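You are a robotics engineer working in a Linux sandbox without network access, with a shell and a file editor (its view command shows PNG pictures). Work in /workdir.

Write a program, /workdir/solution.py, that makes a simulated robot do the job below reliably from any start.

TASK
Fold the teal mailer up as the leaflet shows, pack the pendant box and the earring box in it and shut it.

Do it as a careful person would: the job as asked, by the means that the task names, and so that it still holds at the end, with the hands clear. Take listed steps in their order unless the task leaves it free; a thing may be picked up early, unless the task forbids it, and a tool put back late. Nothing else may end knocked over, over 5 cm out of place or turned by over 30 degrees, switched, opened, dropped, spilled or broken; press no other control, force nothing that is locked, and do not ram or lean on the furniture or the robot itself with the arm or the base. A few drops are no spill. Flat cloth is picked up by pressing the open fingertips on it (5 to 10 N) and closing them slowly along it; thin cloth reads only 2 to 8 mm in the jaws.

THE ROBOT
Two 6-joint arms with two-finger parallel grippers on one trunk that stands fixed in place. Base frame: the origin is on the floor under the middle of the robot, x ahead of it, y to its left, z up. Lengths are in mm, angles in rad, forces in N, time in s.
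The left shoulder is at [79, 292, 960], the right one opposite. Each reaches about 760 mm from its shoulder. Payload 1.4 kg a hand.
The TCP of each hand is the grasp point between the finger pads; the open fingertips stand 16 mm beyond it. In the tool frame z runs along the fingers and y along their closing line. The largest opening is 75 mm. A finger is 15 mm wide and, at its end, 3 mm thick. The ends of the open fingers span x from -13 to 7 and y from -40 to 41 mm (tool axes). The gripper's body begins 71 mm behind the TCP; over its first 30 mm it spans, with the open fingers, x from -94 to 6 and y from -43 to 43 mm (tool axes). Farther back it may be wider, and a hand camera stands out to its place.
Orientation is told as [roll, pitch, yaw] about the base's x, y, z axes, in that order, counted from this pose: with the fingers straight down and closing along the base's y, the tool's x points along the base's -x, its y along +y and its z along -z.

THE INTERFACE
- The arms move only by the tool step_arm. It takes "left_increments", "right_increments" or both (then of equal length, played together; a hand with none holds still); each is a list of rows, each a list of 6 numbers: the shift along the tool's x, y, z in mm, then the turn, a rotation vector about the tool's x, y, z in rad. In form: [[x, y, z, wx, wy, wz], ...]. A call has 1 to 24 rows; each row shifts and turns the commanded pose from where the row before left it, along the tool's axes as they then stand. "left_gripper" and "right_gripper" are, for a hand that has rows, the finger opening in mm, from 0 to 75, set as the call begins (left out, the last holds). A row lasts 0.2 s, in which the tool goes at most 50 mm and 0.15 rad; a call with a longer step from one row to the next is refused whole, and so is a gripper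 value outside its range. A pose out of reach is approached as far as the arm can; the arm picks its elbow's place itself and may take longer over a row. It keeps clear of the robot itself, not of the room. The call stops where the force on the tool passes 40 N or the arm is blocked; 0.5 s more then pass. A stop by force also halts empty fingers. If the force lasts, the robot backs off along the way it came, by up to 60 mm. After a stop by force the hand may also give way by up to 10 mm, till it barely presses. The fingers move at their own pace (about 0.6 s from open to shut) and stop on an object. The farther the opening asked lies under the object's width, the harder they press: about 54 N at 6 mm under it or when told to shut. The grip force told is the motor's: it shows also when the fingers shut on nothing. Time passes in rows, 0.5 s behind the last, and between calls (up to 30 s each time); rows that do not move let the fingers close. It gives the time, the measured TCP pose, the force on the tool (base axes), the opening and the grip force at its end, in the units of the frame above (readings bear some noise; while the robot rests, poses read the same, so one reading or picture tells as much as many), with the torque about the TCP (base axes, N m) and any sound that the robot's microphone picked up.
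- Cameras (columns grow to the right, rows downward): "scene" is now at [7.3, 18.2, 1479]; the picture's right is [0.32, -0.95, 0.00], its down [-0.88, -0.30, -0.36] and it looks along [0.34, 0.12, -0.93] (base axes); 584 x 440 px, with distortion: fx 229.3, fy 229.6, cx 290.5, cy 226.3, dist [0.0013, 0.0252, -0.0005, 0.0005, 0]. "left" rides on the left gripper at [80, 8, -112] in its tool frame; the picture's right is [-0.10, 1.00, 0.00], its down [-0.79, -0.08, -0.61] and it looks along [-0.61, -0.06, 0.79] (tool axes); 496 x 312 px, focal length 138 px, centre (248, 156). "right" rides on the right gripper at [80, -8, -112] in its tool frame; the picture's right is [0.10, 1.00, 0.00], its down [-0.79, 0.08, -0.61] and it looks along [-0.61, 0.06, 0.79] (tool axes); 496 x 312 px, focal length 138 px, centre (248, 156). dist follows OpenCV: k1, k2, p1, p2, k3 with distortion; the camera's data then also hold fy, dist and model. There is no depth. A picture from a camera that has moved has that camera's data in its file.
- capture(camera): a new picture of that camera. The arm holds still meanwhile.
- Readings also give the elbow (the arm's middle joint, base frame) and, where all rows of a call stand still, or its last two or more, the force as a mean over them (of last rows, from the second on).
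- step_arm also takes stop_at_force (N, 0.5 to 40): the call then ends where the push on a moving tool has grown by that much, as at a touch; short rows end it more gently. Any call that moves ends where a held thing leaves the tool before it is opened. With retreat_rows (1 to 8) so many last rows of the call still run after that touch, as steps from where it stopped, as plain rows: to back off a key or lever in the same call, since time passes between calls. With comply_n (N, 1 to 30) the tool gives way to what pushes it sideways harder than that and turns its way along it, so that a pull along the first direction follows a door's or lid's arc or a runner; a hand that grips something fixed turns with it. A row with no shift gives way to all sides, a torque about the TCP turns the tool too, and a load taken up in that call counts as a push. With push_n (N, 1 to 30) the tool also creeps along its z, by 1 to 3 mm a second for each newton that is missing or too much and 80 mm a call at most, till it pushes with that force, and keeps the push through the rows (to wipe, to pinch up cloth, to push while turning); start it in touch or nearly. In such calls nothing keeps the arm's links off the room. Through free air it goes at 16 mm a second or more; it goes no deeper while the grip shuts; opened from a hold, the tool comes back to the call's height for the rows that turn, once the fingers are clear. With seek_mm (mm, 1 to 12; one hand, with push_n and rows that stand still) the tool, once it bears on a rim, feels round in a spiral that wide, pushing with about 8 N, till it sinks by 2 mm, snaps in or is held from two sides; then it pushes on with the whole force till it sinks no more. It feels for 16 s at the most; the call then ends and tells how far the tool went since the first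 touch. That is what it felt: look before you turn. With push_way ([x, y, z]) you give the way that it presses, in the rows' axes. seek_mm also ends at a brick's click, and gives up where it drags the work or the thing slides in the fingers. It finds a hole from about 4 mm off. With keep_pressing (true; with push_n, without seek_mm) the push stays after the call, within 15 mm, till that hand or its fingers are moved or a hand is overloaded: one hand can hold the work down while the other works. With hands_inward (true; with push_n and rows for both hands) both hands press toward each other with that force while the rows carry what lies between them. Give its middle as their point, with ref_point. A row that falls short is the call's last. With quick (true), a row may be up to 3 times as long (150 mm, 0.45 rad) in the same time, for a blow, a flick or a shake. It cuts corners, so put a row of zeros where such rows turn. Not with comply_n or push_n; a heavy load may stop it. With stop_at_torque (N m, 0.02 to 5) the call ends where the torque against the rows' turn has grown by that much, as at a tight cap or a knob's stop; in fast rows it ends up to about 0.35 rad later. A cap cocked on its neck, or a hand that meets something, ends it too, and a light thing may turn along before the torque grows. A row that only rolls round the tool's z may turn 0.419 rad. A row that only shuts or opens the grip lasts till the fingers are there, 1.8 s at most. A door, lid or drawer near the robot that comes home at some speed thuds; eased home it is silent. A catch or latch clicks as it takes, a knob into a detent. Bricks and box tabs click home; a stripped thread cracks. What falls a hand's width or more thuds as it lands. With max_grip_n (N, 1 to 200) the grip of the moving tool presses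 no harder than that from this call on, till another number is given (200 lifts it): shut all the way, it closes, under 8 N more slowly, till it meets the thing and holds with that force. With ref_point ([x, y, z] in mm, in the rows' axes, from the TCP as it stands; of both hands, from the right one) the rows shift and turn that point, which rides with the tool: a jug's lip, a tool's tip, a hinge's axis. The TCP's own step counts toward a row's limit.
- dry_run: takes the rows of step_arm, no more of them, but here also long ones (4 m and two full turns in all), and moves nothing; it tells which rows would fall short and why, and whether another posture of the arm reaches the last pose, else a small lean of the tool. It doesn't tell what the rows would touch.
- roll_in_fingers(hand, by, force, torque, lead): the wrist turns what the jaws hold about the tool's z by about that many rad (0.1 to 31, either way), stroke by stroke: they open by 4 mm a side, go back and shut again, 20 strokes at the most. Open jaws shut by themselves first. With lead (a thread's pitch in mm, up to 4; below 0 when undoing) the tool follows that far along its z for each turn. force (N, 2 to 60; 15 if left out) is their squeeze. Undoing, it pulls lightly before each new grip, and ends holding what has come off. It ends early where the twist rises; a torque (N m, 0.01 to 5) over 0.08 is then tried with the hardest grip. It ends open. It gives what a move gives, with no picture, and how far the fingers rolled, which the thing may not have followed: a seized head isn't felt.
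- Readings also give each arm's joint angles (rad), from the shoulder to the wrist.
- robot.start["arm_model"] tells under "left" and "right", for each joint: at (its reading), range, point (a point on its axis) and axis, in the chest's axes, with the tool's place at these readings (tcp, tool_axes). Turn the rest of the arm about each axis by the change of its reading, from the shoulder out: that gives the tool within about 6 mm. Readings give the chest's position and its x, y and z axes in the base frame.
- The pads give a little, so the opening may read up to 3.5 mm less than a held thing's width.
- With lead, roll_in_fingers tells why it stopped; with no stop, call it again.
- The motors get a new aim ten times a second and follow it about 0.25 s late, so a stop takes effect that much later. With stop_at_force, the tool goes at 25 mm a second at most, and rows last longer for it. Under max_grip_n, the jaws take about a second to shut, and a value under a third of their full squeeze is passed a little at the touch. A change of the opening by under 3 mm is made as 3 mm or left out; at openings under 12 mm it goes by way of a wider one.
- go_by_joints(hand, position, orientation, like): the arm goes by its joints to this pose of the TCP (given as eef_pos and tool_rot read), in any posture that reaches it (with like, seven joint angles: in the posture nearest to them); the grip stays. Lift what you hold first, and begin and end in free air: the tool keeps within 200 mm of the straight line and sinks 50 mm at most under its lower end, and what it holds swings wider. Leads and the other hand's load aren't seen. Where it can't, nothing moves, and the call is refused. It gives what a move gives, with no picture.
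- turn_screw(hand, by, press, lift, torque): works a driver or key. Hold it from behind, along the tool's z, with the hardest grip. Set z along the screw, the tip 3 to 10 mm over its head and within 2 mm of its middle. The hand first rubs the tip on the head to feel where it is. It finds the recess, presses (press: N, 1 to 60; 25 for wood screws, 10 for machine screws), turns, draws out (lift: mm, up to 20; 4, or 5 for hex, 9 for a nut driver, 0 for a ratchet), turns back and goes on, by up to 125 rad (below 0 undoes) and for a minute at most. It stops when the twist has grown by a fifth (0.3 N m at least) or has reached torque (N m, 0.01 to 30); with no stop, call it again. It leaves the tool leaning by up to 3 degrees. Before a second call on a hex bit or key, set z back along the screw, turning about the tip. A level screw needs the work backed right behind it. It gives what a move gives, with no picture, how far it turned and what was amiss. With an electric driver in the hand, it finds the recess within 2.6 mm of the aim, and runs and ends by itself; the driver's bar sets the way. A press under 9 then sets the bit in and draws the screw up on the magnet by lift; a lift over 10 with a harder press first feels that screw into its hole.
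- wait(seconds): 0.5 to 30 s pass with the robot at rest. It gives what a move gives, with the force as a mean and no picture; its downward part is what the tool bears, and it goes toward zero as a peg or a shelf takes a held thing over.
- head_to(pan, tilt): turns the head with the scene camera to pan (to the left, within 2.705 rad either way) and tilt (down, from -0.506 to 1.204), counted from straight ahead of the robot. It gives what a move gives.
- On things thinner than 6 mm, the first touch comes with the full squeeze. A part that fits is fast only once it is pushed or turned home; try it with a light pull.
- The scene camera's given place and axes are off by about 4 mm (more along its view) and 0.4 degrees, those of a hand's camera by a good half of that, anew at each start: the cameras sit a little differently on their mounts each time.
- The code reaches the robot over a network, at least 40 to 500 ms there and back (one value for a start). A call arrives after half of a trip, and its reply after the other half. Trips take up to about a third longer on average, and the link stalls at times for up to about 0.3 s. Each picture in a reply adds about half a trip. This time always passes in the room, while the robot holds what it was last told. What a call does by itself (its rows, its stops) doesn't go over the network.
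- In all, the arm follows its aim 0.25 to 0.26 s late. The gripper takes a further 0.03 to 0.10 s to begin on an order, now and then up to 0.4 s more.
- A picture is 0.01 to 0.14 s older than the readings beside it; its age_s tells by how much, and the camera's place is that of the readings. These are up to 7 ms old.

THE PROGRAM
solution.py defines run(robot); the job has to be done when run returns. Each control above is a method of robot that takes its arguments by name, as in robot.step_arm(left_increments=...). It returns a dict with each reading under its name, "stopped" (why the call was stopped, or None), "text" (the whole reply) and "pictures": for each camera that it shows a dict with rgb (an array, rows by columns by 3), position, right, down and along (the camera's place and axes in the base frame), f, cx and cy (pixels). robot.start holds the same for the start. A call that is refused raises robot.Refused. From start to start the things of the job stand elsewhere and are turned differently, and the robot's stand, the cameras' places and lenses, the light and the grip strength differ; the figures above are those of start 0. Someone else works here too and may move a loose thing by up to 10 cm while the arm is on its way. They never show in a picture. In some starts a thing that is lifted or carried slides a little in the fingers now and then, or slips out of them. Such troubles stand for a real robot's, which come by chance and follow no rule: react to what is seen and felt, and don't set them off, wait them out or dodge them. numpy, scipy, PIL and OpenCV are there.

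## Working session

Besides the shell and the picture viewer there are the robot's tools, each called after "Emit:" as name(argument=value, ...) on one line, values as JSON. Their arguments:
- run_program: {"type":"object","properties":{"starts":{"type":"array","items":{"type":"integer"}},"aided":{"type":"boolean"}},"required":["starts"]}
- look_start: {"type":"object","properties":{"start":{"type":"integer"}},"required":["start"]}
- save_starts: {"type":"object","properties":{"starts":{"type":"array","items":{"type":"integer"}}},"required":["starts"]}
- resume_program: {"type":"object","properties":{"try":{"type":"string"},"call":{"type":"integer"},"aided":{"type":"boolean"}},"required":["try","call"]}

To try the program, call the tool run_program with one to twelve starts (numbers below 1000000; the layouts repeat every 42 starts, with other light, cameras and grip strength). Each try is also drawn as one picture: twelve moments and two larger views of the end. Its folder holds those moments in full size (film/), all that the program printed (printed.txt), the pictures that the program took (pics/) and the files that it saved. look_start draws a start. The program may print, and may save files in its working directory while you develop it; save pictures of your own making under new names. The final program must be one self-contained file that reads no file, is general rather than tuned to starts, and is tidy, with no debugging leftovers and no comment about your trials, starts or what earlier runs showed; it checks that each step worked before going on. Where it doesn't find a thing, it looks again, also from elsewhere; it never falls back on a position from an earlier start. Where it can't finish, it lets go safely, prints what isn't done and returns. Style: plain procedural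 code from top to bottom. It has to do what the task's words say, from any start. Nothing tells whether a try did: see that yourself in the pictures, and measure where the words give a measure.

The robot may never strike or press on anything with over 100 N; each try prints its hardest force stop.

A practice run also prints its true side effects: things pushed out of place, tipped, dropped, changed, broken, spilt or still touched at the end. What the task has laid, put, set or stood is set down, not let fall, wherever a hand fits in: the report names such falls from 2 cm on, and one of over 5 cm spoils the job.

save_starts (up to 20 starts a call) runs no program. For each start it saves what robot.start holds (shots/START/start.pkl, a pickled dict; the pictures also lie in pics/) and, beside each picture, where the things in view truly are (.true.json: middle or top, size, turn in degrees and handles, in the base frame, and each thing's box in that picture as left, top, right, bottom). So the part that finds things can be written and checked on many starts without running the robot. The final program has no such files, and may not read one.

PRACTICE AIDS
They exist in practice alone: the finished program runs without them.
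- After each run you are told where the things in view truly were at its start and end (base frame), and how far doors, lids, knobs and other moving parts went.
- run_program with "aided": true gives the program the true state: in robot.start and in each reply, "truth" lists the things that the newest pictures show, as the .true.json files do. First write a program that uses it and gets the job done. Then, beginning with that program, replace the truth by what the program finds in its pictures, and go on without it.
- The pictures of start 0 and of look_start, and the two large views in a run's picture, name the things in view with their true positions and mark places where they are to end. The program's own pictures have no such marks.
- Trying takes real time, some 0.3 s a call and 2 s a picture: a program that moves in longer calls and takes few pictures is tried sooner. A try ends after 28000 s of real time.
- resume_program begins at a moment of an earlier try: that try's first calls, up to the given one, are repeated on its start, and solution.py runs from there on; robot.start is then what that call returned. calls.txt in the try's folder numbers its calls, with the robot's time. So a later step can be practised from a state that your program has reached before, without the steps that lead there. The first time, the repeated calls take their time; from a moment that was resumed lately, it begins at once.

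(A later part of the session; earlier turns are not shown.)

```bash
cd /workdir && sed -n 1,380p ops.py
```

```text
from vision import *


# ---------------------------------------------------------------- holding and sliding the card

FINGERTIP = np.array([(x, y, 0) for x in (-6, 6) for y in (-2.6, 2.6)])
ELASTIC = 14.5  # degrees that a crease bends before it takes a set
SIDE_WALLS = family('left outer wall') + family('right outer wall') + [name for name in NAMES if 'ear' in name]
STRIP = {'left': ((-150, -30), (-106, 30)), 'right': ((106, -30), (150, 30))}
CLAMP = ((-90, -55), (90, -48))
PIN = 44  # the opening of fingers that pin the card
SET = 0.625  # the share of a further bend that stays


def short(n): return ''.join(w[0] for w in n.split())


def look(*loose, by=HANDS):
    estimate(pictures((*by, 'scene')), loose)
    report(loose)


def lead(R, direction):
    """How far the fingertips stand out from their middle in this direction."""
    return (FINGERTIP @ np.swapaxes(R[..., :3, :3], -1, -2) * np.asarray(direction)[..., None, :]).sum(-1).max(-1)


def set_after(bent):
    """Where a crease comes to rest after it was bent so far."""
    return SET * (bent - ELASTIC)


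def pause(seconds):
    drive({hand: S['aim'][hand] for hand in HANDS}, rest=int(5 * seconds))


def home(hand):
    return pose(stance(-35 * SIDE[hand]), [300, 320 * SIDE[hand], 970])


def let_go(hand):
    """Take a holding hand off the card."""
    if S['hold'].pop(hand, None) is not None:
        clamped = S['opening'][hand] == 0
        move(hand, S['goal'][hand][0], speed=20, grip=24 if clamped else None, max_grip_n=200)
        move(hand, shift(0, 0, 14) @ S['goal'][hand][0] @ shift(0, 0, -35 if clamped else -20), speed=25)


def park(hand):
    let_go(hand)
    if np.linalg.norm((S['goal'][hand][0] - home(hand))[:3, 3]) > 5:
        travel(hand, home(hand))


def approach(hand, path, opening):
    """Bring a hand to the start of a path; the other goes home if it is idle and stands in the way."""
    let_go(hand)
    if other(hand) not in S['hold'] and arm_gap(hand, joints_for(hand, path), S['q'][other(hand)]).min() < 30:
        park(other(hand))
    travel(hand, path[0], opening)


def overlook(hand, point, away=130, unlike=()):
    """Point the open hand at a place, in a stance unlike those given."""
    R = stances(2500, 50)
    paths = pose(R, point - away * R[:, :3, 2])[:, None]
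    cost = sum((3 * np.exp(np.trace(T[:3, :3].T @ R[:, :3, :3], axis1=1, axis2=2) - 2) for T in unlike), 2 * R[:, 2, 2])
    approach(hand, paths[rate(hand, paths, 75, None, cost, S['q'][other(hand)], ()).argmax()], 75)
    return where(hand)


def lying():
    """The panels that lie flat on the table."""
    return [name for name, frame in zip(NAMES, panels(shape({'tilt': 0}))) if frame[2, 2] > 0.996 and frame[2, 3] < TABLE + 8]


def rolled(side):
    return angle(side + ' outer wall') > 78 and raised(side + ' inner wall') > 160


def perch(side):
    """The stretch of a rolled wall's top on which the mailer can be pinned."""
    return (-91 * SIDE[side], -22), (-91 * SIDE[side], 22)


def pin_paths(contacts, shapes):
    """The half open fingers come down to these poses in the mailer's frame and stay there through these shapes."""
    contact = mailer(shapes) @ contacts[:, None]
    return np.concatenate([shift(0, 0, 14) @ contact[:, :1] @ shift(0, 0, -15), contact], 1)


def plan_pin(hand, spots, shapes, beside=None, apart=None, loads=None):
    """The best way to pin the card within spots (low, high), clear of these shapes and of the other arm's joints meanwhile.
    loads are places and forces in the mailer's frame that are not to turn it."""
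    shapes, flat, high = np.vstack([shape(), shapes]), lying(), spots in map(perch, HANDS)
    beside = None if beside is None else np.vstack([beside[:1], beside[:1], beside])

    def contacts(figures):
        yaw = 180 * np.round(figures[:, 0] / 180) if high else figures[:, 0]
        R = stance(yaw, yaw, figures[:, 1])
        return pose(R, np.c_[figures[:, 2:], 2 * CARD + (63 + 0 * yaw if high else lead(R, [0, 0, -1]))])

    def judge(figures):
        paths, spot = pin_paths(contacts(figures), shapes), np.c_[figures[:, 2:], 0 * figures[:, 0]]
        tips = apply(contacts(figures), [[0, -PIN / 2, 0], [0, PIN / 2, 0]])
        inside = np.max([depth_in(name, apply(inv(FLAT[INDEX[name]]), tips)) for name in flat], 0).min(1)
        cost = 0.05 * np.abs(figures[:, 1]) + (0.5 * np.maximum(np.abs(figures[:, 1]) - 22, 0) if high else np.maximum(11 - inside, 0))
        cost += np.maximum(20 + PIN / 2 - inland(paths[..., :3, 3]).min(1), 0)
        if apart is None:
            cost += 0.03 * np.abs(figures[:, 2:] - np.mean(spots, 0)).sum(1)
        else:
            cost += 0.15 * np.maximum(200 - np.linalg.norm(figures[:, 2:] - apart, axis=1), 0)
        if loads is not None:
            cost += 0.03 * np.maximum(np.abs(np.cross(loads[0] - spot[:, None], loads[1])[..., 2]).max(1) - 240, 0)
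        return rate(hand, paths, PIN, np.vstack([shape(), shapes]), cost, beside, SIDE_WALLS if high else flat)

    figures, mark = search([-220, -50, *spots[0]], [220, 50, *spots[1]], judge, 200 if high else 800, 3 if high else 6)
    return mark, contacts(figures[None])[0]


def pin(hand, place, force):
    """Pin the card with two fingertips at this pose in its frame."""
    approach(hand, pin_paths(place[None], shape()[None])[0], PIN)
    look(by=[hand])
    contact = mailer() @ place
    settle(hand, shift(0, 0, 6) @ contact, tries=1)
    asked = min(force, 10)
    move(hand, [contact] * 3, [[0, 0, 0], [0, 0, -3], [0, 0, -asked]], speed=8)
    for _ in range(3):
        felt = S['reply'][hand + '_force']
        if felt[2] > force - 3 or np.linalg.norm(felt) > force + 3:
            break
        asked = min(asked + 0.85 * (force - felt[2]), 1.3 * force)
        move(hand, contact, [0, 0, -asked], speed=8)
    S['hold'][hand] = place
    S['x'][19:22] = 0
    debug('pin', hand, described(where(hand)), S['reply'][hand + '_force'])


def plan_clamp(hand, shapes, beside=None):
    """The best way to take the front wall between the fingers, clear of these shapes and of the other arm's joints meanwhile."""
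    shapes = np.vstack([shape(), shape(), shapes])
    beside = None if beside is None else np.vstack([beside[:1], beside[:1], beside])

    def contacts(figures):
        way, slant, along = figures.T
        local = shift(63, along) @ turn(2, slant) @ shift(-30) @ turn(1, -90) @ turn(2, 90 * np.sign(way))
        return inv(mailer()) @ panel('front wall') @ local

    def judge(figures):
        paths = mailer(shapes) @ contacts(figures)[:, None]
        paths[:, 0] = paths[:, 0] @ shift(0, 0, -48)
        cost = 0.03 * np.abs(figures[:, 1]) + 0.3 * np.maximum(26 - np.abs(figures[:, 2]), 0)
        return rate(hand, paths, 24, shapes, cost, beside, ['front wall'])

    figures, mark = search([-1, -45, -65], [1, 45, 65], judge, 200, 4)
    return mark, contacts(figures[None])[0]


def clamp(hand, place):
    """Hold the finished tray by its front wall."""
    approach(hand, np.array([mailer() @ place @ shift(0, 0, -48), mailer() @ place]), 24)
    look(by=[hand])
    contact = mailer() @ place
    settle(hand, contact @ shift(0, 0, -40))
    move(hand, contact, speed=10)
    move(hand, contact, grip=0, max_grip_n=40, rest=5)
    S['hold'][hand] = place
    debug('clamp', hand, described(where(hand)), S['reply'][hand + '_force'], S['reply'][hand + '_width'], S['reply'][hand + '_grasp_force'])
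    if not 0.8 < S['reply'][hand + '_width'] < 6:
        raise Trouble('the %s hand missed the front wall' % hand)


def still_holds(hand, places, shapes):
    """Whether this hand already holds the mailer in one of these places, clear of these shapes."""
    if hand not in S['hold']:
        return False
    spot, q = S['hold'][hand][:2, 3], joints_for(hand, mailer(shapes) @ S['hold'][hand])
    there = any((np.abs(np.clip(spot, *spots) - spot) < 8).all() for spots in places)
    return there and room(hand, q, S['opening'][hand], shapes, NAMES) > 2


def toward(target, count=5, start=None):
    x = np.linspace(S['x'][:3] if start is None else start, target, count, axis=-2)
    return shape({'x': x[..., 0], 'y': x[..., 1], 'yaw': x[..., 2]})


def way_to(target, count=150):
    """A place to pass on the way to target (x, y, yaw), such that the card keeps off other things, and the room that leaves."""
    start = S['x'][:3]
    vias = start + RANDOM.uniform(0, 1, (count, 1)) * (target - start) + RANDOM.normal(0, [35, 35, 10], (count, 3))
    vias[0] = (start + target) / 2
    runs = np.concatenate([toward(vias), toward(target, start=vias)], 1)
    gone = np.cumsum(np.linalg.norm(np.diff(runs[..., :3], axis=1) * [1, 1, 3], axis=2), 1)
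    free = (card_room(runs[:, 1:]) - np.minimum(card_room(shape()) + 0.2 * gone, 25)).min(1)
    best = np.argmax(np.minimum(free, 0) - 0.05 * gone[:, -1])
    return vias[best], free[best]


def slide(target, weight=9):
    """Slide the card to another place (x, y, yaw) under both hands."""
    target = np.array(target, float)
    via, free = way_to(target)
    run = np.vstack([toward(via, 3), toward(target, 3, via)[1:]])
    spots = {hand: perch(hand) if rolled(hand) else ((-150, -105), (150, 205)) for hand in HANDS}
    first, right = plan_pin('right', spots['right'], run, apart=(-70, 40))
    second, left = plan_pin('left', spots['left'], run, joints_for('right', pin_paths(right[None], run)[0, 1:]), right[:2, 3])
    debug('slide', target, via, free, first, second)
    let_go('left')
    pin('right', right, weight)
    pin('left', left, weight)
    for place in (via, target, target, target):
        paths = {}
        for hand in HANDS:
            track = apply(mailer(toward(place)) @ inv(mailer()), where(hand)[:3, 3])
            track[:, 2] = S['goal'][hand][0][2, 3]
            pull = 0.4 * weight * unit(np.gradient(track, axis=0)) - [0, 0, weight]
            paths[hand] = aim_along(hand, pose(S['goal'][hand][0], track), pull)
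        drive(paths, speed=14)
        S['x'][:3] = place
        look('x', 'y', 'yaw')
        if np.linalg.norm((S['x'][:3] - target) * [1, 1, 3]) < 15:
            break
    for hand in HANDS:
        S['goal'][hand] = pose(S['goal'][hand][0], [*where(hand)[:2, 3], S['goal'][hand][0][2, 3]]), S['goal'][hand][1]
        let_go(hand)


# ---------------------------------------------------------------- lifting a flat flap

# For each flap that is lifted by a lever: how far out its edge lies, and the stretches of that edge where it may be gripped.
EDGES = {'front wall': (62.5, [(-74, -26), (26, 74)]), 'left lid wing': (54, [(-11, -4)]),
         'left inner wall': (67.7, [(-36, -27), (27, 36)]), 'right inner wall': (67.7, [(-36, -27), (27, 36)])}


def raised(name):
    """The angle of a flap; a wall top and its inner wall count as one."""
    return angle(name) + (angle(name.replace('inner wall', 'wall top')) if 'inner' in name else 0)


def lever_paths(name, figures):
    """The open hand comes down astride a flap and rolls over its inner fingertip. Gives the paths and the flap's angles."""
    length, stretches = EDGES[name]
    hinged = name.replace('inner wall', 'wall top')
    F, first, span = panel(hinged, shape({hinged: 0, 'tilt': 0})), max(raised(name), 0), min(length + 13, 74)
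    along, way, pitch, late, to = figures.T
    along, way = np.interp(along, np.sort(np.r_[0:len(stretches), 1:len(stretches) + 1]), np.ravel(stretches)), np.sign(way)
    bent = np.radians(np.linspace(first, to, 7, axis=1))
    x, z = length * np.cos(bent) + CARD * np.sin(bent) + span - length, length * np.sin(bent) - CARD * np.cos(bent) - CARD
    roll = np.degrees(np.arctan2(z, x) - np.clip(z[:, :1] - 4, 0, 9) / span)
    pitch = pitch[:, None] + (late - pitch)[:, None] * np.linspace(0, 1, 7) ** 2
    inner = F @ shift(length - span, along[:, None], CARD + 6 * np.abs(np.sin(np.radians(pitch))))
    arc = inner @ turn(1, -roll) @ shift(np.hypot(x, z) / 2) @ turn(0, pitch) @ stance(90 * way)[:, None]
    outer = shift(0, -way * span / 2, 0)
    touch = arc[:, 0] @ outer @ turn(0, -4 * way) @ inv(outer)
    landing = shift(*(7 * F[:3, 0])) @ touch
    return np.concatenate([np.stack([shift(0, 0, 25) @ landing, landing, touch], 1), arc], 1), outer[:, :3, 3], np.degrees(bent)


def plan_lever(hand, name):
    first = max(raised(name), 0)
    most = 50 if first < 6 else 60

    def judge(figures):
        paths, outer, bent = lever_paths(name, figures)
        along, way, pitch, late, to = figures.T
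        cost = 0.3 * np.abs(pitch) + 0.1 * np.abs(late) + 0.3 * (most - to) + np.abs(along % 1 - 0.5)
        cost += np.maximum(14 - inland((paths[:, 1] @ shift(*outer.T))[:, :3, 3]), 0)
        shapes = shape({name: bent[np.argmax(to), [0, 0, 0, *range(7)]] - first + angle(name), 'tilt': 0})
        return rate(hand, paths, 2 * abs(outer[0, 1]) + 1, shapes, cost)

    figures, mark = search((0, -1, -6, -30, min(first + 30, 50)), (len(EDGES[name][1]), 1, 6, 30, most), judge, 300, 5)
    return mark, hand, figures


def lever(name, hand, figures, weight=22):
    """Lift a flat flap with one hand: one fingertip pins the card down inside the crease,
    the other grips the flap's edge, and the hand rolls over the first."""
    path, outer, bent = (part[0] for part in lever_paths(name, figures[None]))
    span, down = 2 * abs(outer[1]), np.array([0, 0, -weight])
    approach(hand, path, span + 1)
    look(by=[hand])
    path, outer, bent = (part[0] for part in lever_paths(name, figures[None]))
    above, landing, touch, arc = *path[:3], path[3:]
    inward, flat = unit((touch - landing)[:3, 3]), bent[0] < 6
    settle(hand, shift(0, 0, 7) @ landing)
    sunk = shift(0, 0, -1.5 * flat)
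    move(hand, [sunk @ landing, shift(*(3 * inward)) @ sunk @ touch], speed=4)
    off = (where(hand) - touch)[:3, 3]
    arc = shift(*(off * [1, 1, 0])) @ arc
    move(hand, arc[0], bearing(arc[0], -outer * (0.3 if flat else 1), down), speed=6)
    for grip in EDGES[name][0] - 7 * ('inner' in name) + np.array([3.5, 0.4, -2.7]):
        move(hand, arc[0], bearing(arc[0], -outer * (0.7 if flat else 1), down), grip=grip, max_grip_n=20, speed=3)
        if S['reply'][hand + '_grasp_force'] > 7:
            break
    widths = [S['reply'][hand + '_width'], S['reply'][hand + '_grasp_force']]
    loads = np.array([bearing(T, -outer, share * down + inward) for T, share in zip(arc, (1, 1, 1, 1, 0.9, 0.75, 0.6))])
    for part in (slice(1, 4), slice(4, 7)):
        move(hand, arc[part], loads[part], speed=6)
        widths += [S['reply'][hand + '_width'], S['reply'][hand + '_grasp_force']]
    debug('lever', hand, short(name), int(bent[-1]), off @ mailer()[:3, :3], np.array(widths), (where(hand) - arc[-1])[:3, 3] @ mailer()[:3, :3])
    move(hand, shift(0, 0, 5) @ arc[-1], grip=span + 1, max_grip_n=200, speed=12)
    move(hand, shift(0, 0, 20) @ arc[-1] @ shift(0, 0, -25), speed=20)
    rest = max(set_after(bent[-1] - 4), bent[0])
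    S['x'][SLOT[name]] += rest - bent[0]
    look(name, by=[hand])


def lift(name, least):
    for _ in range(6):
        if raised(name) > least:
            return
        mark, hand, figures = max((plan_lever(hand, name) for hand in HANDS), key=lambda plan: plan[0])
        if mark < -15:
            raise Trouble('no hand can reach the ' + name)
        lever(name, hand, figures)
    raise Trouble('the %s does not come up' % name)


# ---------------------------------------------------------------- bending creases by pushing
# A job tells the panel to push, the spots on the flat blank where to push it and where to pin the mailer meanwhile,
# the run of the creases' angles (the first is the one to be set) and the force that they take.

def spun(R, vectors):
    """Stances turned about the room's axes by rotation vectors in degrees."""
    turns = Rotation.from_rotvec(np.radians(vectors).reshape(-1, 3)).as_matrix().reshape(vectors.shape[:-1] + (3, 3))
    return pose(turns @ R[..., :3, :3], np.zeros(3))


def push_paths(job, figures):
    """Paths that lead the shut fingers against a panel's outer face through the job's shapes, from a place clear of it.
    Also gives how much nearer than their tips the fingers come to the panel farther back."""
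    name, f = job['panel'], figures[:, None]
    frames = panel(name, shape(job['bends']))
    t = np.linspace(0, 1, len(frames))[:, None]
    spin = np.degrees(Rotation.from_matrix(frames[1:, :3, :3] @ np.swapaxes(frames[:-1, :3, :3], 1, 2)).as_rotvec())
    spin = np.cumsum(np.vstack([np.zeros(3), spin]), 0)
    R = spun(stance(f[..., 0], f[..., 1], f[..., 2]), f[..., 3:4] * spin + f[..., 4:7] * t + f[..., 7:10] * 4 * t * (1 - t))
    spots = f[..., 10:12] + np.minimum(job.get('soon', 1) * t, 1) * job.get('inward', (0, 0))
    spots = apply(inv(FLAT[INDEX[name]]), np.concatenate([spots, 0 * spots[..., :1]], -1))
    local = inv(frames) @ pose(R, (frames @ shift(spots[..., 0], spots[..., 1]))[..., :3, 3])
    balls = hand_balls(0)[:42]
    centres = apply(local, balls[:, :3])
    outside = np.maximum(-depth_in(name, centres), 0) * (np.arange(len(balls)) >= 6)
    depth = np.where(outside < balls[:, 3], centres[..., 2] + CARD + np.sqrt(np.maximum(balls[:, 3] ** 2 - outside ** 2, 0)), 0)
    paths = frames @ shift(0, 0, -depth.max(-1)) @ local
    entry = mailer()[:3, :3] @ job['entry'] if 'entry' in job else -12 * frames[0, :3, 2]
    paths = np.concatenate([shift(*entry) @ paths[:, :1], paths], 1)
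    sunk = np.maximum(TABLE + 1 - 3 * paths[..., 2, 2] + lead(paths, [0, 0, -1]) - paths[..., 2, 3], 0)
    paths[..., 2, 3] += sunk
    return paths, np.maximum((depth - 0.1 * balls[:, 2]).max(-1) - depth[..., :6].max(-1), sunk[:, 1:])


def push_forces(job):
    """The forces along a push; a flap that is met at its edge is also pressed toward its crease at first."""
    frames = panel(job['panel'], shape(job['bends']))
    step = np.arange(len(frames))[:, None]
    return job['force'] * frames[:, :3, 2] * (step > 0) - job.get('snug', 0) * frames[:, :3, 0] * (step < 3)


def plan_push(hand, job, beside=None, seed=None):
    """The best way for the shut fingers to do a job: its mark, its figures and its path through the job's shapes."""
    shapes = np.vstack([shape({'tilt': 0}), shape(job['bends'])])
    low, high = np.sort(job['spots'], 0)

    def judge(figures):
        paths, flank = push_paths(job, figures)
        cost = 0.6 * np.maximum(flank.max(1) - job.get('flank', 6), 0) + 0.01 * np.abs(figures[:, 4:10]).sum(1)
        cost += 0.03 * np.abs(figures[:, 10:] - (low + high) / 2).sum(1)
        if 'under' in job:
            back = -paths[:, 1, :3, 2] @ mailer()[:3, :3]
            cost += 0.6 * np.maximum(np.degrees(np.arctan2(back[:, 2], back[:, :2] @ unit(job['entry'][:2]))) - job['under'], 0)
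            cost += 2 * np.maximum(lead(paths[:, 1], [0, 0, 1]) - 3.2, 0)
        return rate(hand, paths, 0, shapes, cost, beside, family(job['panel']))

    figures, mark = search([-270, -270, 0, 0, *[-40] * 3, *[-20] * 3, *low], [180, 180, 88, 1, *[40] * 3, *[20] * 3, *high], judge, 2500, 12, seed)
    return mark, figures, push_paths(job, figures[None])[0][0, 1:]


def push(hand, make_job, figures):
```

```bash
cd /workdir && sed -n 380,720p ops.py
```

```text
def push(hand, make_job, figures):
    """Bend creases with the shut fingers on a panel, and let them come back to rest."""
    path = push_paths(make_job(), figures[None])[0][0]
    approach(hand, np.vstack([shift(0, 0, max(TABLE + 15 - path[0, 2, 3], 0)) @ path[:1], path]), 0)
    look(by=[hand])
    job = make_job()
    entry, *path = push_paths(job, figures[None])[0][0]
    path, normals, forces = np.array(path), panel(job['panel'], shape(job['bends']))[:, :3, 2], push_forces(job)
    crease, bent = next(iter(job['bends'].items()))
    rest = max(set_after(min(bent[-1], 156)), angle(crease))
    debug('push', hand, described(path[0]), described(path[(len(path) - 1) // 2]), described(path[-1]))
    settle(hand, shift(0, 0, 3) @ entry)
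    move(hand, [entry, path[0]], speed=7)
    entered = described(where(hand))
    held, weight = S['goal'][other(hand)]
    for steps in np.array_split(np.arange(len(bent)), 2):
        braced = weight[:3] - forces[steps] * [0.8, 0.8, 0]
        drive({hand: aim_along(hand, path[steps], forces[steps]), other(hand): aim_along(other(hand), [held] * len(steps), braced)}, speed=10)
        entered += described(where(hand))
    for force in job.get('stamp', ()):
        move(hand, path[-1], force * normals[-1], speed=6, rest=3)
    debug('   got', entered, S['reply'][hand + '_force'])
    peek(hand, crease)
    pause(1)
    steps = np.arange(len(bent) - 2, max(np.searchsorted(bent, rest - 4) - 2, -1), -1)
    easing = job['force'] * normals[steps] * np.maximum(bent[steps, None] - rest, 0) / (bent[-1] - rest)
    drive({hand: aim_along(hand, path[steps], easing), other(hand): aim_along(other(hand), held, weight)}, speed=10)
    move(hand, shift(*(-6 * normals[steps[-1]])) @ path[steps[-1]] @ shift(0, 0, -15), speed=20)
    S['x'][SLOT[crease]] = rest
    look(crease)


def fork_paths(job, figures):
    """Paths on which the nearly shut fingers slip over a panel's edge, turn with it and come off again.
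    Also gives how deep the panel sits between them."""
    frames = panel(job['panel'], shape(job['bends']))
    way, first, last, out, along = figures.T[:, :, None]
    slant = first + (last - first) * np.linspace(0, 1, len(frames))
    local = shift(out, along) @ turn(2, slant) @ turn(1, -90) @ turn(2, 90 * np.sign(way))
    lines = BORDER[INDEX[job['panel']]]
    depth = (-(local[..., :2, 3] @ lines[:, :2].T + lines[:, 2]) / np.maximum(-local[..., :2, 2] @ lines[:, :2].T, 0.01)).min(-1)
    paths = frames @ local
    clear = paths @ shift(0, 0, -depth - 16)
    return np.concatenate([clear[:, :1], paths, clear[:, -1:]], 1), depth


def plan_fork(hand, job, beside=None, seed=None):
    shapes = shape(job['bends'])[[0, *range(len(job['bends'][job['panel']])), -1]]

    def judge(figures):
        paths, depth = fork_paths(job, figures)
        cost = 0.6 * np.maximum(np.abs(depth - 30).max(1) - 3, 0) + 0.03 * np.abs(figures[:, 1] - figures[:, 2]) + 0.02 * np.abs(figures[:, 1])
        return rate(hand, paths, 20, shapes, cost, beside, [job['panel']])

    figures, mark = search([-1, -100, -100, 20, -job['width']], [1, 100, 100, 32, job['width']], judge, 2500, 9, seed)
    return mark, figures, fork_paths(job, figures[None])[0][0, 1:-1]


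def fork(hand, make_job, figures):
    """Bend a crease with its panel held loosely between the fingers."""
    approach(hand, fork_paths(make_job(), figures[None])[0][0], 22)
    look(by=[hand])
    job = make_job()
    entry, *path, out = fork_paths(job, figures[None])[0][0]
    debug('fork', hand, figures, described(path[0]), described(path[-1]))
    settle(hand, entry)
    move(hand, path[0], speed=10)
    move(hand, path[0], grip=5)
    move(hand, path[1:-2], speed=10, rest=5)
    debug('   got', described(where(hand)), described(path[-3]), S['reply'][hand + '_force'], S['reply'][hand + '_width'], S['reply'][hand + '_grasp_force'])
    peek(hand, job['panel'])
    move(hand, path[-2:], speed=10)
    move(hand, path[-1], grip=22)
    move(hand, out, speed=12)
    S['x'][SLOT[job['panel']]] = job['bends'][job['panel']][-1]
    look(job['panel'])


def plan_fold(hand, job):
    """Work for this hand and a pin by the other that keep clear of each other."""
    def pinning(path):
        if job['pins'] == [CLAMP]:
            return plan_clamp(other(hand), shape(job['bends']), joints_for(hand, path))
        loads = ((inv(mailer()) @ path)[:, :3, 3], push_forces(job) @ mailer()[:3, :3]) if 'force' in job else None
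        return max((plan_pin(other(hand), spots, shape(job['bends']), joints_for(hand, path), loads=loads) for spots in job['pins']), key=lambda plan: plan[0])

    plan = job.get('how', PUSH)[0]
    mark, figures, path = plan(hand, job)
    held, place = pinning(path)
    if held < min(mark, 5):
        mark, figures, path = plan(hand, job, joints_for(other(hand), mailer() @ place), figures)
        held, place = pinning(path)
    debug('plan', hand, job['panel'], 'work %.0f pin %.0f' % (mark, held))
    return min(mark, held), place, figures


def fold(hand, make_job):
    """One hand pins the mailer, the other does the job."""
    helper, job, mark = other(hand), make_job(), 0
    plan, work = job.get('how', PUSH)
    if still_holds(helper, job['pins'], shape(job['bends'])):
        mark, figures, _ = plan(hand, job, S['q'][helper])
        debug('plan', hand, job['panel'], 'work %.0f, same pin' % mark)
    if mark < job.get('fair', 4):
        mark, place, figures = plan_fold(hand, job)
        if mark < -15:
            raise Trouble('the hands cannot fold the ' + job['panel'])
        let_go(hand)
        if job['pins'] == [CLAMP]:
            clamp(helper, place)
        else:
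            pin(helper, place, 14 if place[2, 3] > 30 else 20)
        figures = plan(hand, make_job(), S['q'][helper], figures)[1]
    work(hand, make_job, figures)


PUSH, FORK = (plan_push, push), (plan_fork, fork)


def run_to(crease, most, least=-30, count=8):
    return {crease: np.linspace(max(angle(crease), least), most, count), 'tilt': np.zeros(count)}


def riding(name, count=8):
    """The angles of a flap that rides on the fingers while they scoop under it."""
    return {name: np.linspace(max(angle(name), 42), max(angle(name), 30), count)}


def scoop_job(most=96):
    return dict(panel='lid', bends=run_to('back wall', most, 4) | riding('left lid wing'), spots=[(-98, 162), (-92, 176)], force=1.3,
                inward=(20, 0), soon=3.5, entry=(-52, 0, 0), under=33, pins=[((-20, -30), (74, 30))])


def back_job(most=156):
    return dict(panel='lid', bends=run_to('back wall', most), spots=[(-66, 120), (30, 132)], force=1.6, stamp=(8, 18), pins=[STRIP['right']])


def front_job(most=158):
    job = dict(panel='front wall', bends=run_to('front wall', most, count=10), force=2.2, stamp=(8, 18), pins=[((-60, 0), (60, 24))])
    if angle('front wall') > 45:
        return job | dict(spots=[(24, -99), (70, -95)], entry=(0, -12, -4))
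    return job | dict(spots=[(24, -110), (60, -110)], inward=(0, 8), soon=2.5, flank=10, entry=(0, -17, 9), under=62, snug=1.3)


def upright_job(wall):
    y = 1 if 'back' in wall else -1
    return dict(panel=wall, bends=run_to(wall, 94, count=4), spots=[(-75, 90 * y), (75, 96 * y)], force=1.0, pins=[STRIP['right']])


def across(side):
    """Where to pin the mailer for work on this side."""
    return [perch(other(side)) if rolled(other(side)) else ((35 * SIDE[side] - 35, -30), (35 * SIDE[side] + 35, 25))]


def wing_job(side, most=157):
    x, wing = -SIDE[side], side + ' lid wing'
    return dict(panel=wing, bends=run_to(wing, most) | {'lid': angle('lid') + np.array([0, 5, 6, 4, 1, -3, -6, -8])},
                spots=[(113 * x, 158), (118 * x, 174)], force=1.6, flank=2, pins=[CLAMP])


def there_and_back(crease, most, rest):
    return {crease: np.r_[np.linspace(angle(crease), most, 5), (most + rest) / 2, rest], 'tilt': np.zeros(7)}


def flatten_job(most=-34):
    return dict(how=FORK, panel='left lid wing', bends=there_and_back('left lid wing', most, -6), width=25, pins=[STRIP['right']] + across('left'))


def tuck_job(most=92):
    bends = there_and_back('tuck flap', most, set_after(most - 6)) | {'lid': np.array([angle('lid'), -3, -6, -9, -12, -6, 0])}
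    return dict(how=FORK, panel='tuck flap', bends=bends, width=55, pins=[CLAMP])


def ear_job(name, most=156):
    x, y = -SIDE[name.split()[0]], 1 if 'back' in name else -1
    return dict(panel=name, bends=run_to(name, most, count=9), spots=[(120 * x, 65 * y), (127 * x, 72 * y)], force=1.0, flank=1,
                pins=across(name.split()[0]))


def side_job(side):
    x, outer, most = -SIDE[side], side + ' outer wall', 91
    job = dict(panel=outer, force=2.0, pins=across(side))
    if angle(outer) > 30:
        return job | dict(bends=run_to(outer, most), spots=[(136 * x, -25), (144 * x, 25)])
    return job | dict(bends=run_to(outer, most, 5) | riding(side + ' inner wall'), spots=[(172 * x, -25), (177 * x, 25)], inward=(-32 * x, 0), entry=(62 * x, 0, 0), under=35)


# ---------------------------------------------------------------- rolling a side wall

# Step by step: the opening, the angles of outer wall, wall top and inner wall, and where the fingertip is on the inner wall.
BITE = np.array([[60, 0, 0, 0, 40, 16], [60, 0, 0, 0, 40, 5], [60, 75, 6, 28, 40, 5], [60, 90, 17, 42, 40, 4], [56, 90, 45, 42, 42, 3],
                 [53, 90, 70, 42, 46, 3], [48, 90, 94, 42, 51, 2], [37, 90, 96, 54, 52, 2], [26, 90, 92, 72, 53, 2], [10.5, 90, 82, 98, 52, 2]])


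def bite_paths(job, figures):
    """The open fingers lay the inner wall over with one tip and come down astride the outer wall."""
    x = -SIDE[job['panel'].split()[0]]
    way, ahead, y, swing, roll = figures.T[:, :, None]
    early = np.array([1, 1, 1, 1, 0.6, 0.3, 0, 0, 0, 0])
    R = mailer() @ turn(1, x * roll * early) @ turn(2, swing * early) @ turn(0, ahead) @ stance(90 * np.sign(way))
    tips = (panel(job['panel'], shape(job['bends'])) @ shift(BITE[:, 4], x * y, -BITE[:, 5]))[..., :3, 3]
    return pose(R, tips - R[..., :3, 1] * np.sign(way)[..., None] * x * BITE[:, :1] / 2)


def plan_bite(hand, job, beside=None, seed=None):
    shapes = shape(job['bends'])

    def judge(figures):
        paths = bite_paths(job, figures)
        cost = 0.1 * np.abs(figures[:, 1:] - [10, 0, 0, 38]).sum(1)
        return np.min([rate(hand, paths[:, part], BITE[part[1], 0], shapes[part], cost, beside, SIDE_WALLS) for part in ([0, 2, 3], [4, 5], [6, 7, 8])], 0)

    figures, mark = search([-1, -30, -22, -20, 25], [1, 45, 22, 20, 50], judge, 300, 7, seed)
    return mark, figures, bite_paths(job, figures[None])[0]


def bite(hand, make_job, figures):
    """Roll a side wall over the ears, till its tab sits in the slot."""
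    approach(hand, bite_paths(make_job(), figures[None])[0], BITE[0, 0])
    look(by=[hand])
    job = make_job()
    path, names = bite_paths(job, figures[None])[0], list(job['bends'])
    debug('bite', hand, figures)
    settle(hand, path[0])
    move(hand, path[1:4], speed=8)
    peek(hand, names[2])
    for T, opening in zip(path[4:-1], BITE[4:-1, 0]):
        move(hand, T, speed=8, grip=opening, max_grip_n=15)
    peek(hand, names[2])
    S['clicked'] = False
    for force in (22, 45):
        move(hand, path[-1], grip=0, max_grip_n=force, speed=3, rest=8)
        debug('squeezed', S['reply'][hand + '_width'], S['reply'][hand + '_grasp_force'], described(where(hand)), S['reply'][hand + '_force'])
        peek(hand, names[2])
        if S['reply'][hand + '_width'] < 10.5:
            break
    held = pose(path[-1], where(hand)[:3, 3])
    for roll in (7, -3, 9, -4, 9):
        move(hand, pose(mailer() @ turn(1, roll * SIDE[hand]) @ inv(mailer()) @ held, held[:3, 3]), [0, 0, -17], grip=0, max_grip_n=15, speed=3, rest=3)
        debug('seating', S['reply'][hand + '_width'], S['reply'][hand + '_grasp_force'], described(where(hand)), S['reply'][hand + '_force'])
        peek(hand, names[2])
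        if S['clicked']:
            break
    move(hand, held, speed=6)
    move(hand, held, grip=34, max_grip_n=200)
    move(hand, held @ shift(0, 0, -75), speed=12)
    S['x'][[SLOT[name] for name in names + ['front wall', 'back wall']]] = (90, 81, 99, 89, 89) if S['clicked'] else (51, 53, 55, 87, 87)
    look(*names[:0 if S['clicked'] else 3])


def bite_job(side):
    bends = {name: np.maximum(BITE[:, 1 + k], min(angle(name), 90)) for k, name in enumerate(family(side + ' outer wall'))}
    return dict(how=(plan_bite, bite), panel=side + ' inner wall', bends=bends, fair=-12,
                pins=[perch(other(side)) if rolled(other(side)) else STRIP[other(side)]])


# ---------------------------------------------------------------- shutting the lid

# Step by step: the angles of lid and tuck flap, then how far along and how far off the flap and the lid the two fingertips are.
SHUT = np.array([[0, 0, 36, 14, 140, 42], [0, 0, 36, 2, 132, 34], [13, 63, 36, 0, 112, 28], [17, 85, 36, 0, 92, 21], [24, 101, 35, 0, 73, 1],
                 [36, 115, 35, 0, 72, 0], [50, 121, 34, 0, 72, 0], [65, 116, 33, 0, 72, 0], [70, 108, 22, 9, 70, 0], [80, 99, 10, 13, 68, 0],
                 [91, 90, -4, 14, 66, 0]])


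def shut_shapes():
    return shape({name: np.where(SHUT[:, k] > 0, SHUT[:, k], angle(name)) for k, name in enumerate(('lid', 'tuck flap'))})


def shut_paths(figures):
    """The open fingers come down astride the crease of the tuck flap: one bends the flap in, the other presses the lid.
    Also gives the openings."""
    way, pitch, late, x, roll = figures.T[:, :, None]
    early = np.clip((7 - np.arange(len(SHUT))) / 3, 0, 1)
    front, rear = ((inv(mailer()) @ panel(name, shut_shapes()) @ shift(SHUT[:, k], 0, -CARD - SHUT[:, k + 1]))[:, :3, 3]
                   for k, name in ((2, 'tuck flap'), (4, 'lid')))
    opening = np.linalg.norm(rear - front, axis=1)
    roll = np.degrees(np.arcsin((rear - front)[:, 2] / opening)) + roll * (np.arange(len(SHUT)) < 4)
    R = turn(0, roll) @ turn(1, late + (pitch - late) * early) @ stance(90 + 90 * np.sign(way))
    middle = front + R[..., :3, 1] * -np.sign(way)[..., None] * opening[:, None] / 2 + x[..., None] * [1, 0, 0]
    middle[..., 2] += 6 * np.abs(R[..., 2, 0])
    return mailer() @ pose(R, middle), opening


def plan_shut(hand):
    def judge(figures):
        (paths, opening), cost = shut_paths(figures), 0.05 * np.abs(figures[:, 1:] - [0, 0, 0, 4]).sum(1)
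        return np.min([rate(hand, paths[:, part], opening[part[0]], shut_shapes()[part], cost, None, ['lid', 'tuck flap', 'front wall'])
                       for part in ([0, 1, 2, 3], [4, 5, 6, 7], [8, 9, 10])], 0)

    figures, mark = search([-1, -50, -50, -30, 0], [1, 50, 50, 30, 20], judge, 300, 6)
    return mark, hand, figures


def shut():
    mark, hand, figures = max((plan_shut(hand) for hand in HANDS), key=lambda plan: plan[0])
    park(other(hand))
    approach(hand, shut_paths(figures[None])[0][0], 62)
    look(by=[hand])
    (path,), openings = shut_paths(figures[None])
    debug('shut', hand, mark, figures)
    settle(hand, path[0])
    for T, row, opening, force in zip(path[1:], SHUT[1:], openings[1:], [0, 1.5, 2, 2, 3, 3, 3, 4, 5, 7]):
        move(hand, T, [0, 0, -force], speed=6, grip=opening)
        debug('shutting', row[:2], S['reply'][hand + '_width'], described(where(hand)), described(T), S['reply'][hand + '_force'])
        peek(hand, 'tuck flap')
    move(hand, shift(0, 0, 30) @ path[-1], speed=8)
    S['x'][[SLOT['lid'], SLOT['tuck flap']]] = 90
    look('lid')


def survey():
    """Find the flat blank, and learn from it where the hands and their cameras truly are."""
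    views = [prepare(name, S['robot'].start['pictures'][name]) for name in ('left', 'right', 'scene')]
    S['x'] = locate(views, S['x'], np.array([260, 300, 180]))
    S['x'] = fit(views, S['x'], S['P'] + np.diag(WANDER ** 2))[0]
    seen = {hand: [] for hand in HANDS}
    for k, spot in enumerate((60, 0, 90)):
        for hand in HANDS:
            seen[hand].append(overlook(hand, apply(mailer(), [-SIDE[hand] * spot, 30 * SIDE[hand], 0]), 170 - 35 * k, seen[hand]))
        views = pictures()
        for view in views[:2] if k == 0 else ():
            part, S['x'][part], S['P'][np.ix_(part, part)], weight = seat_camera(view)
            debug('seat', S['x'][part], weight)
        estimate(views, ())
        report(())
```

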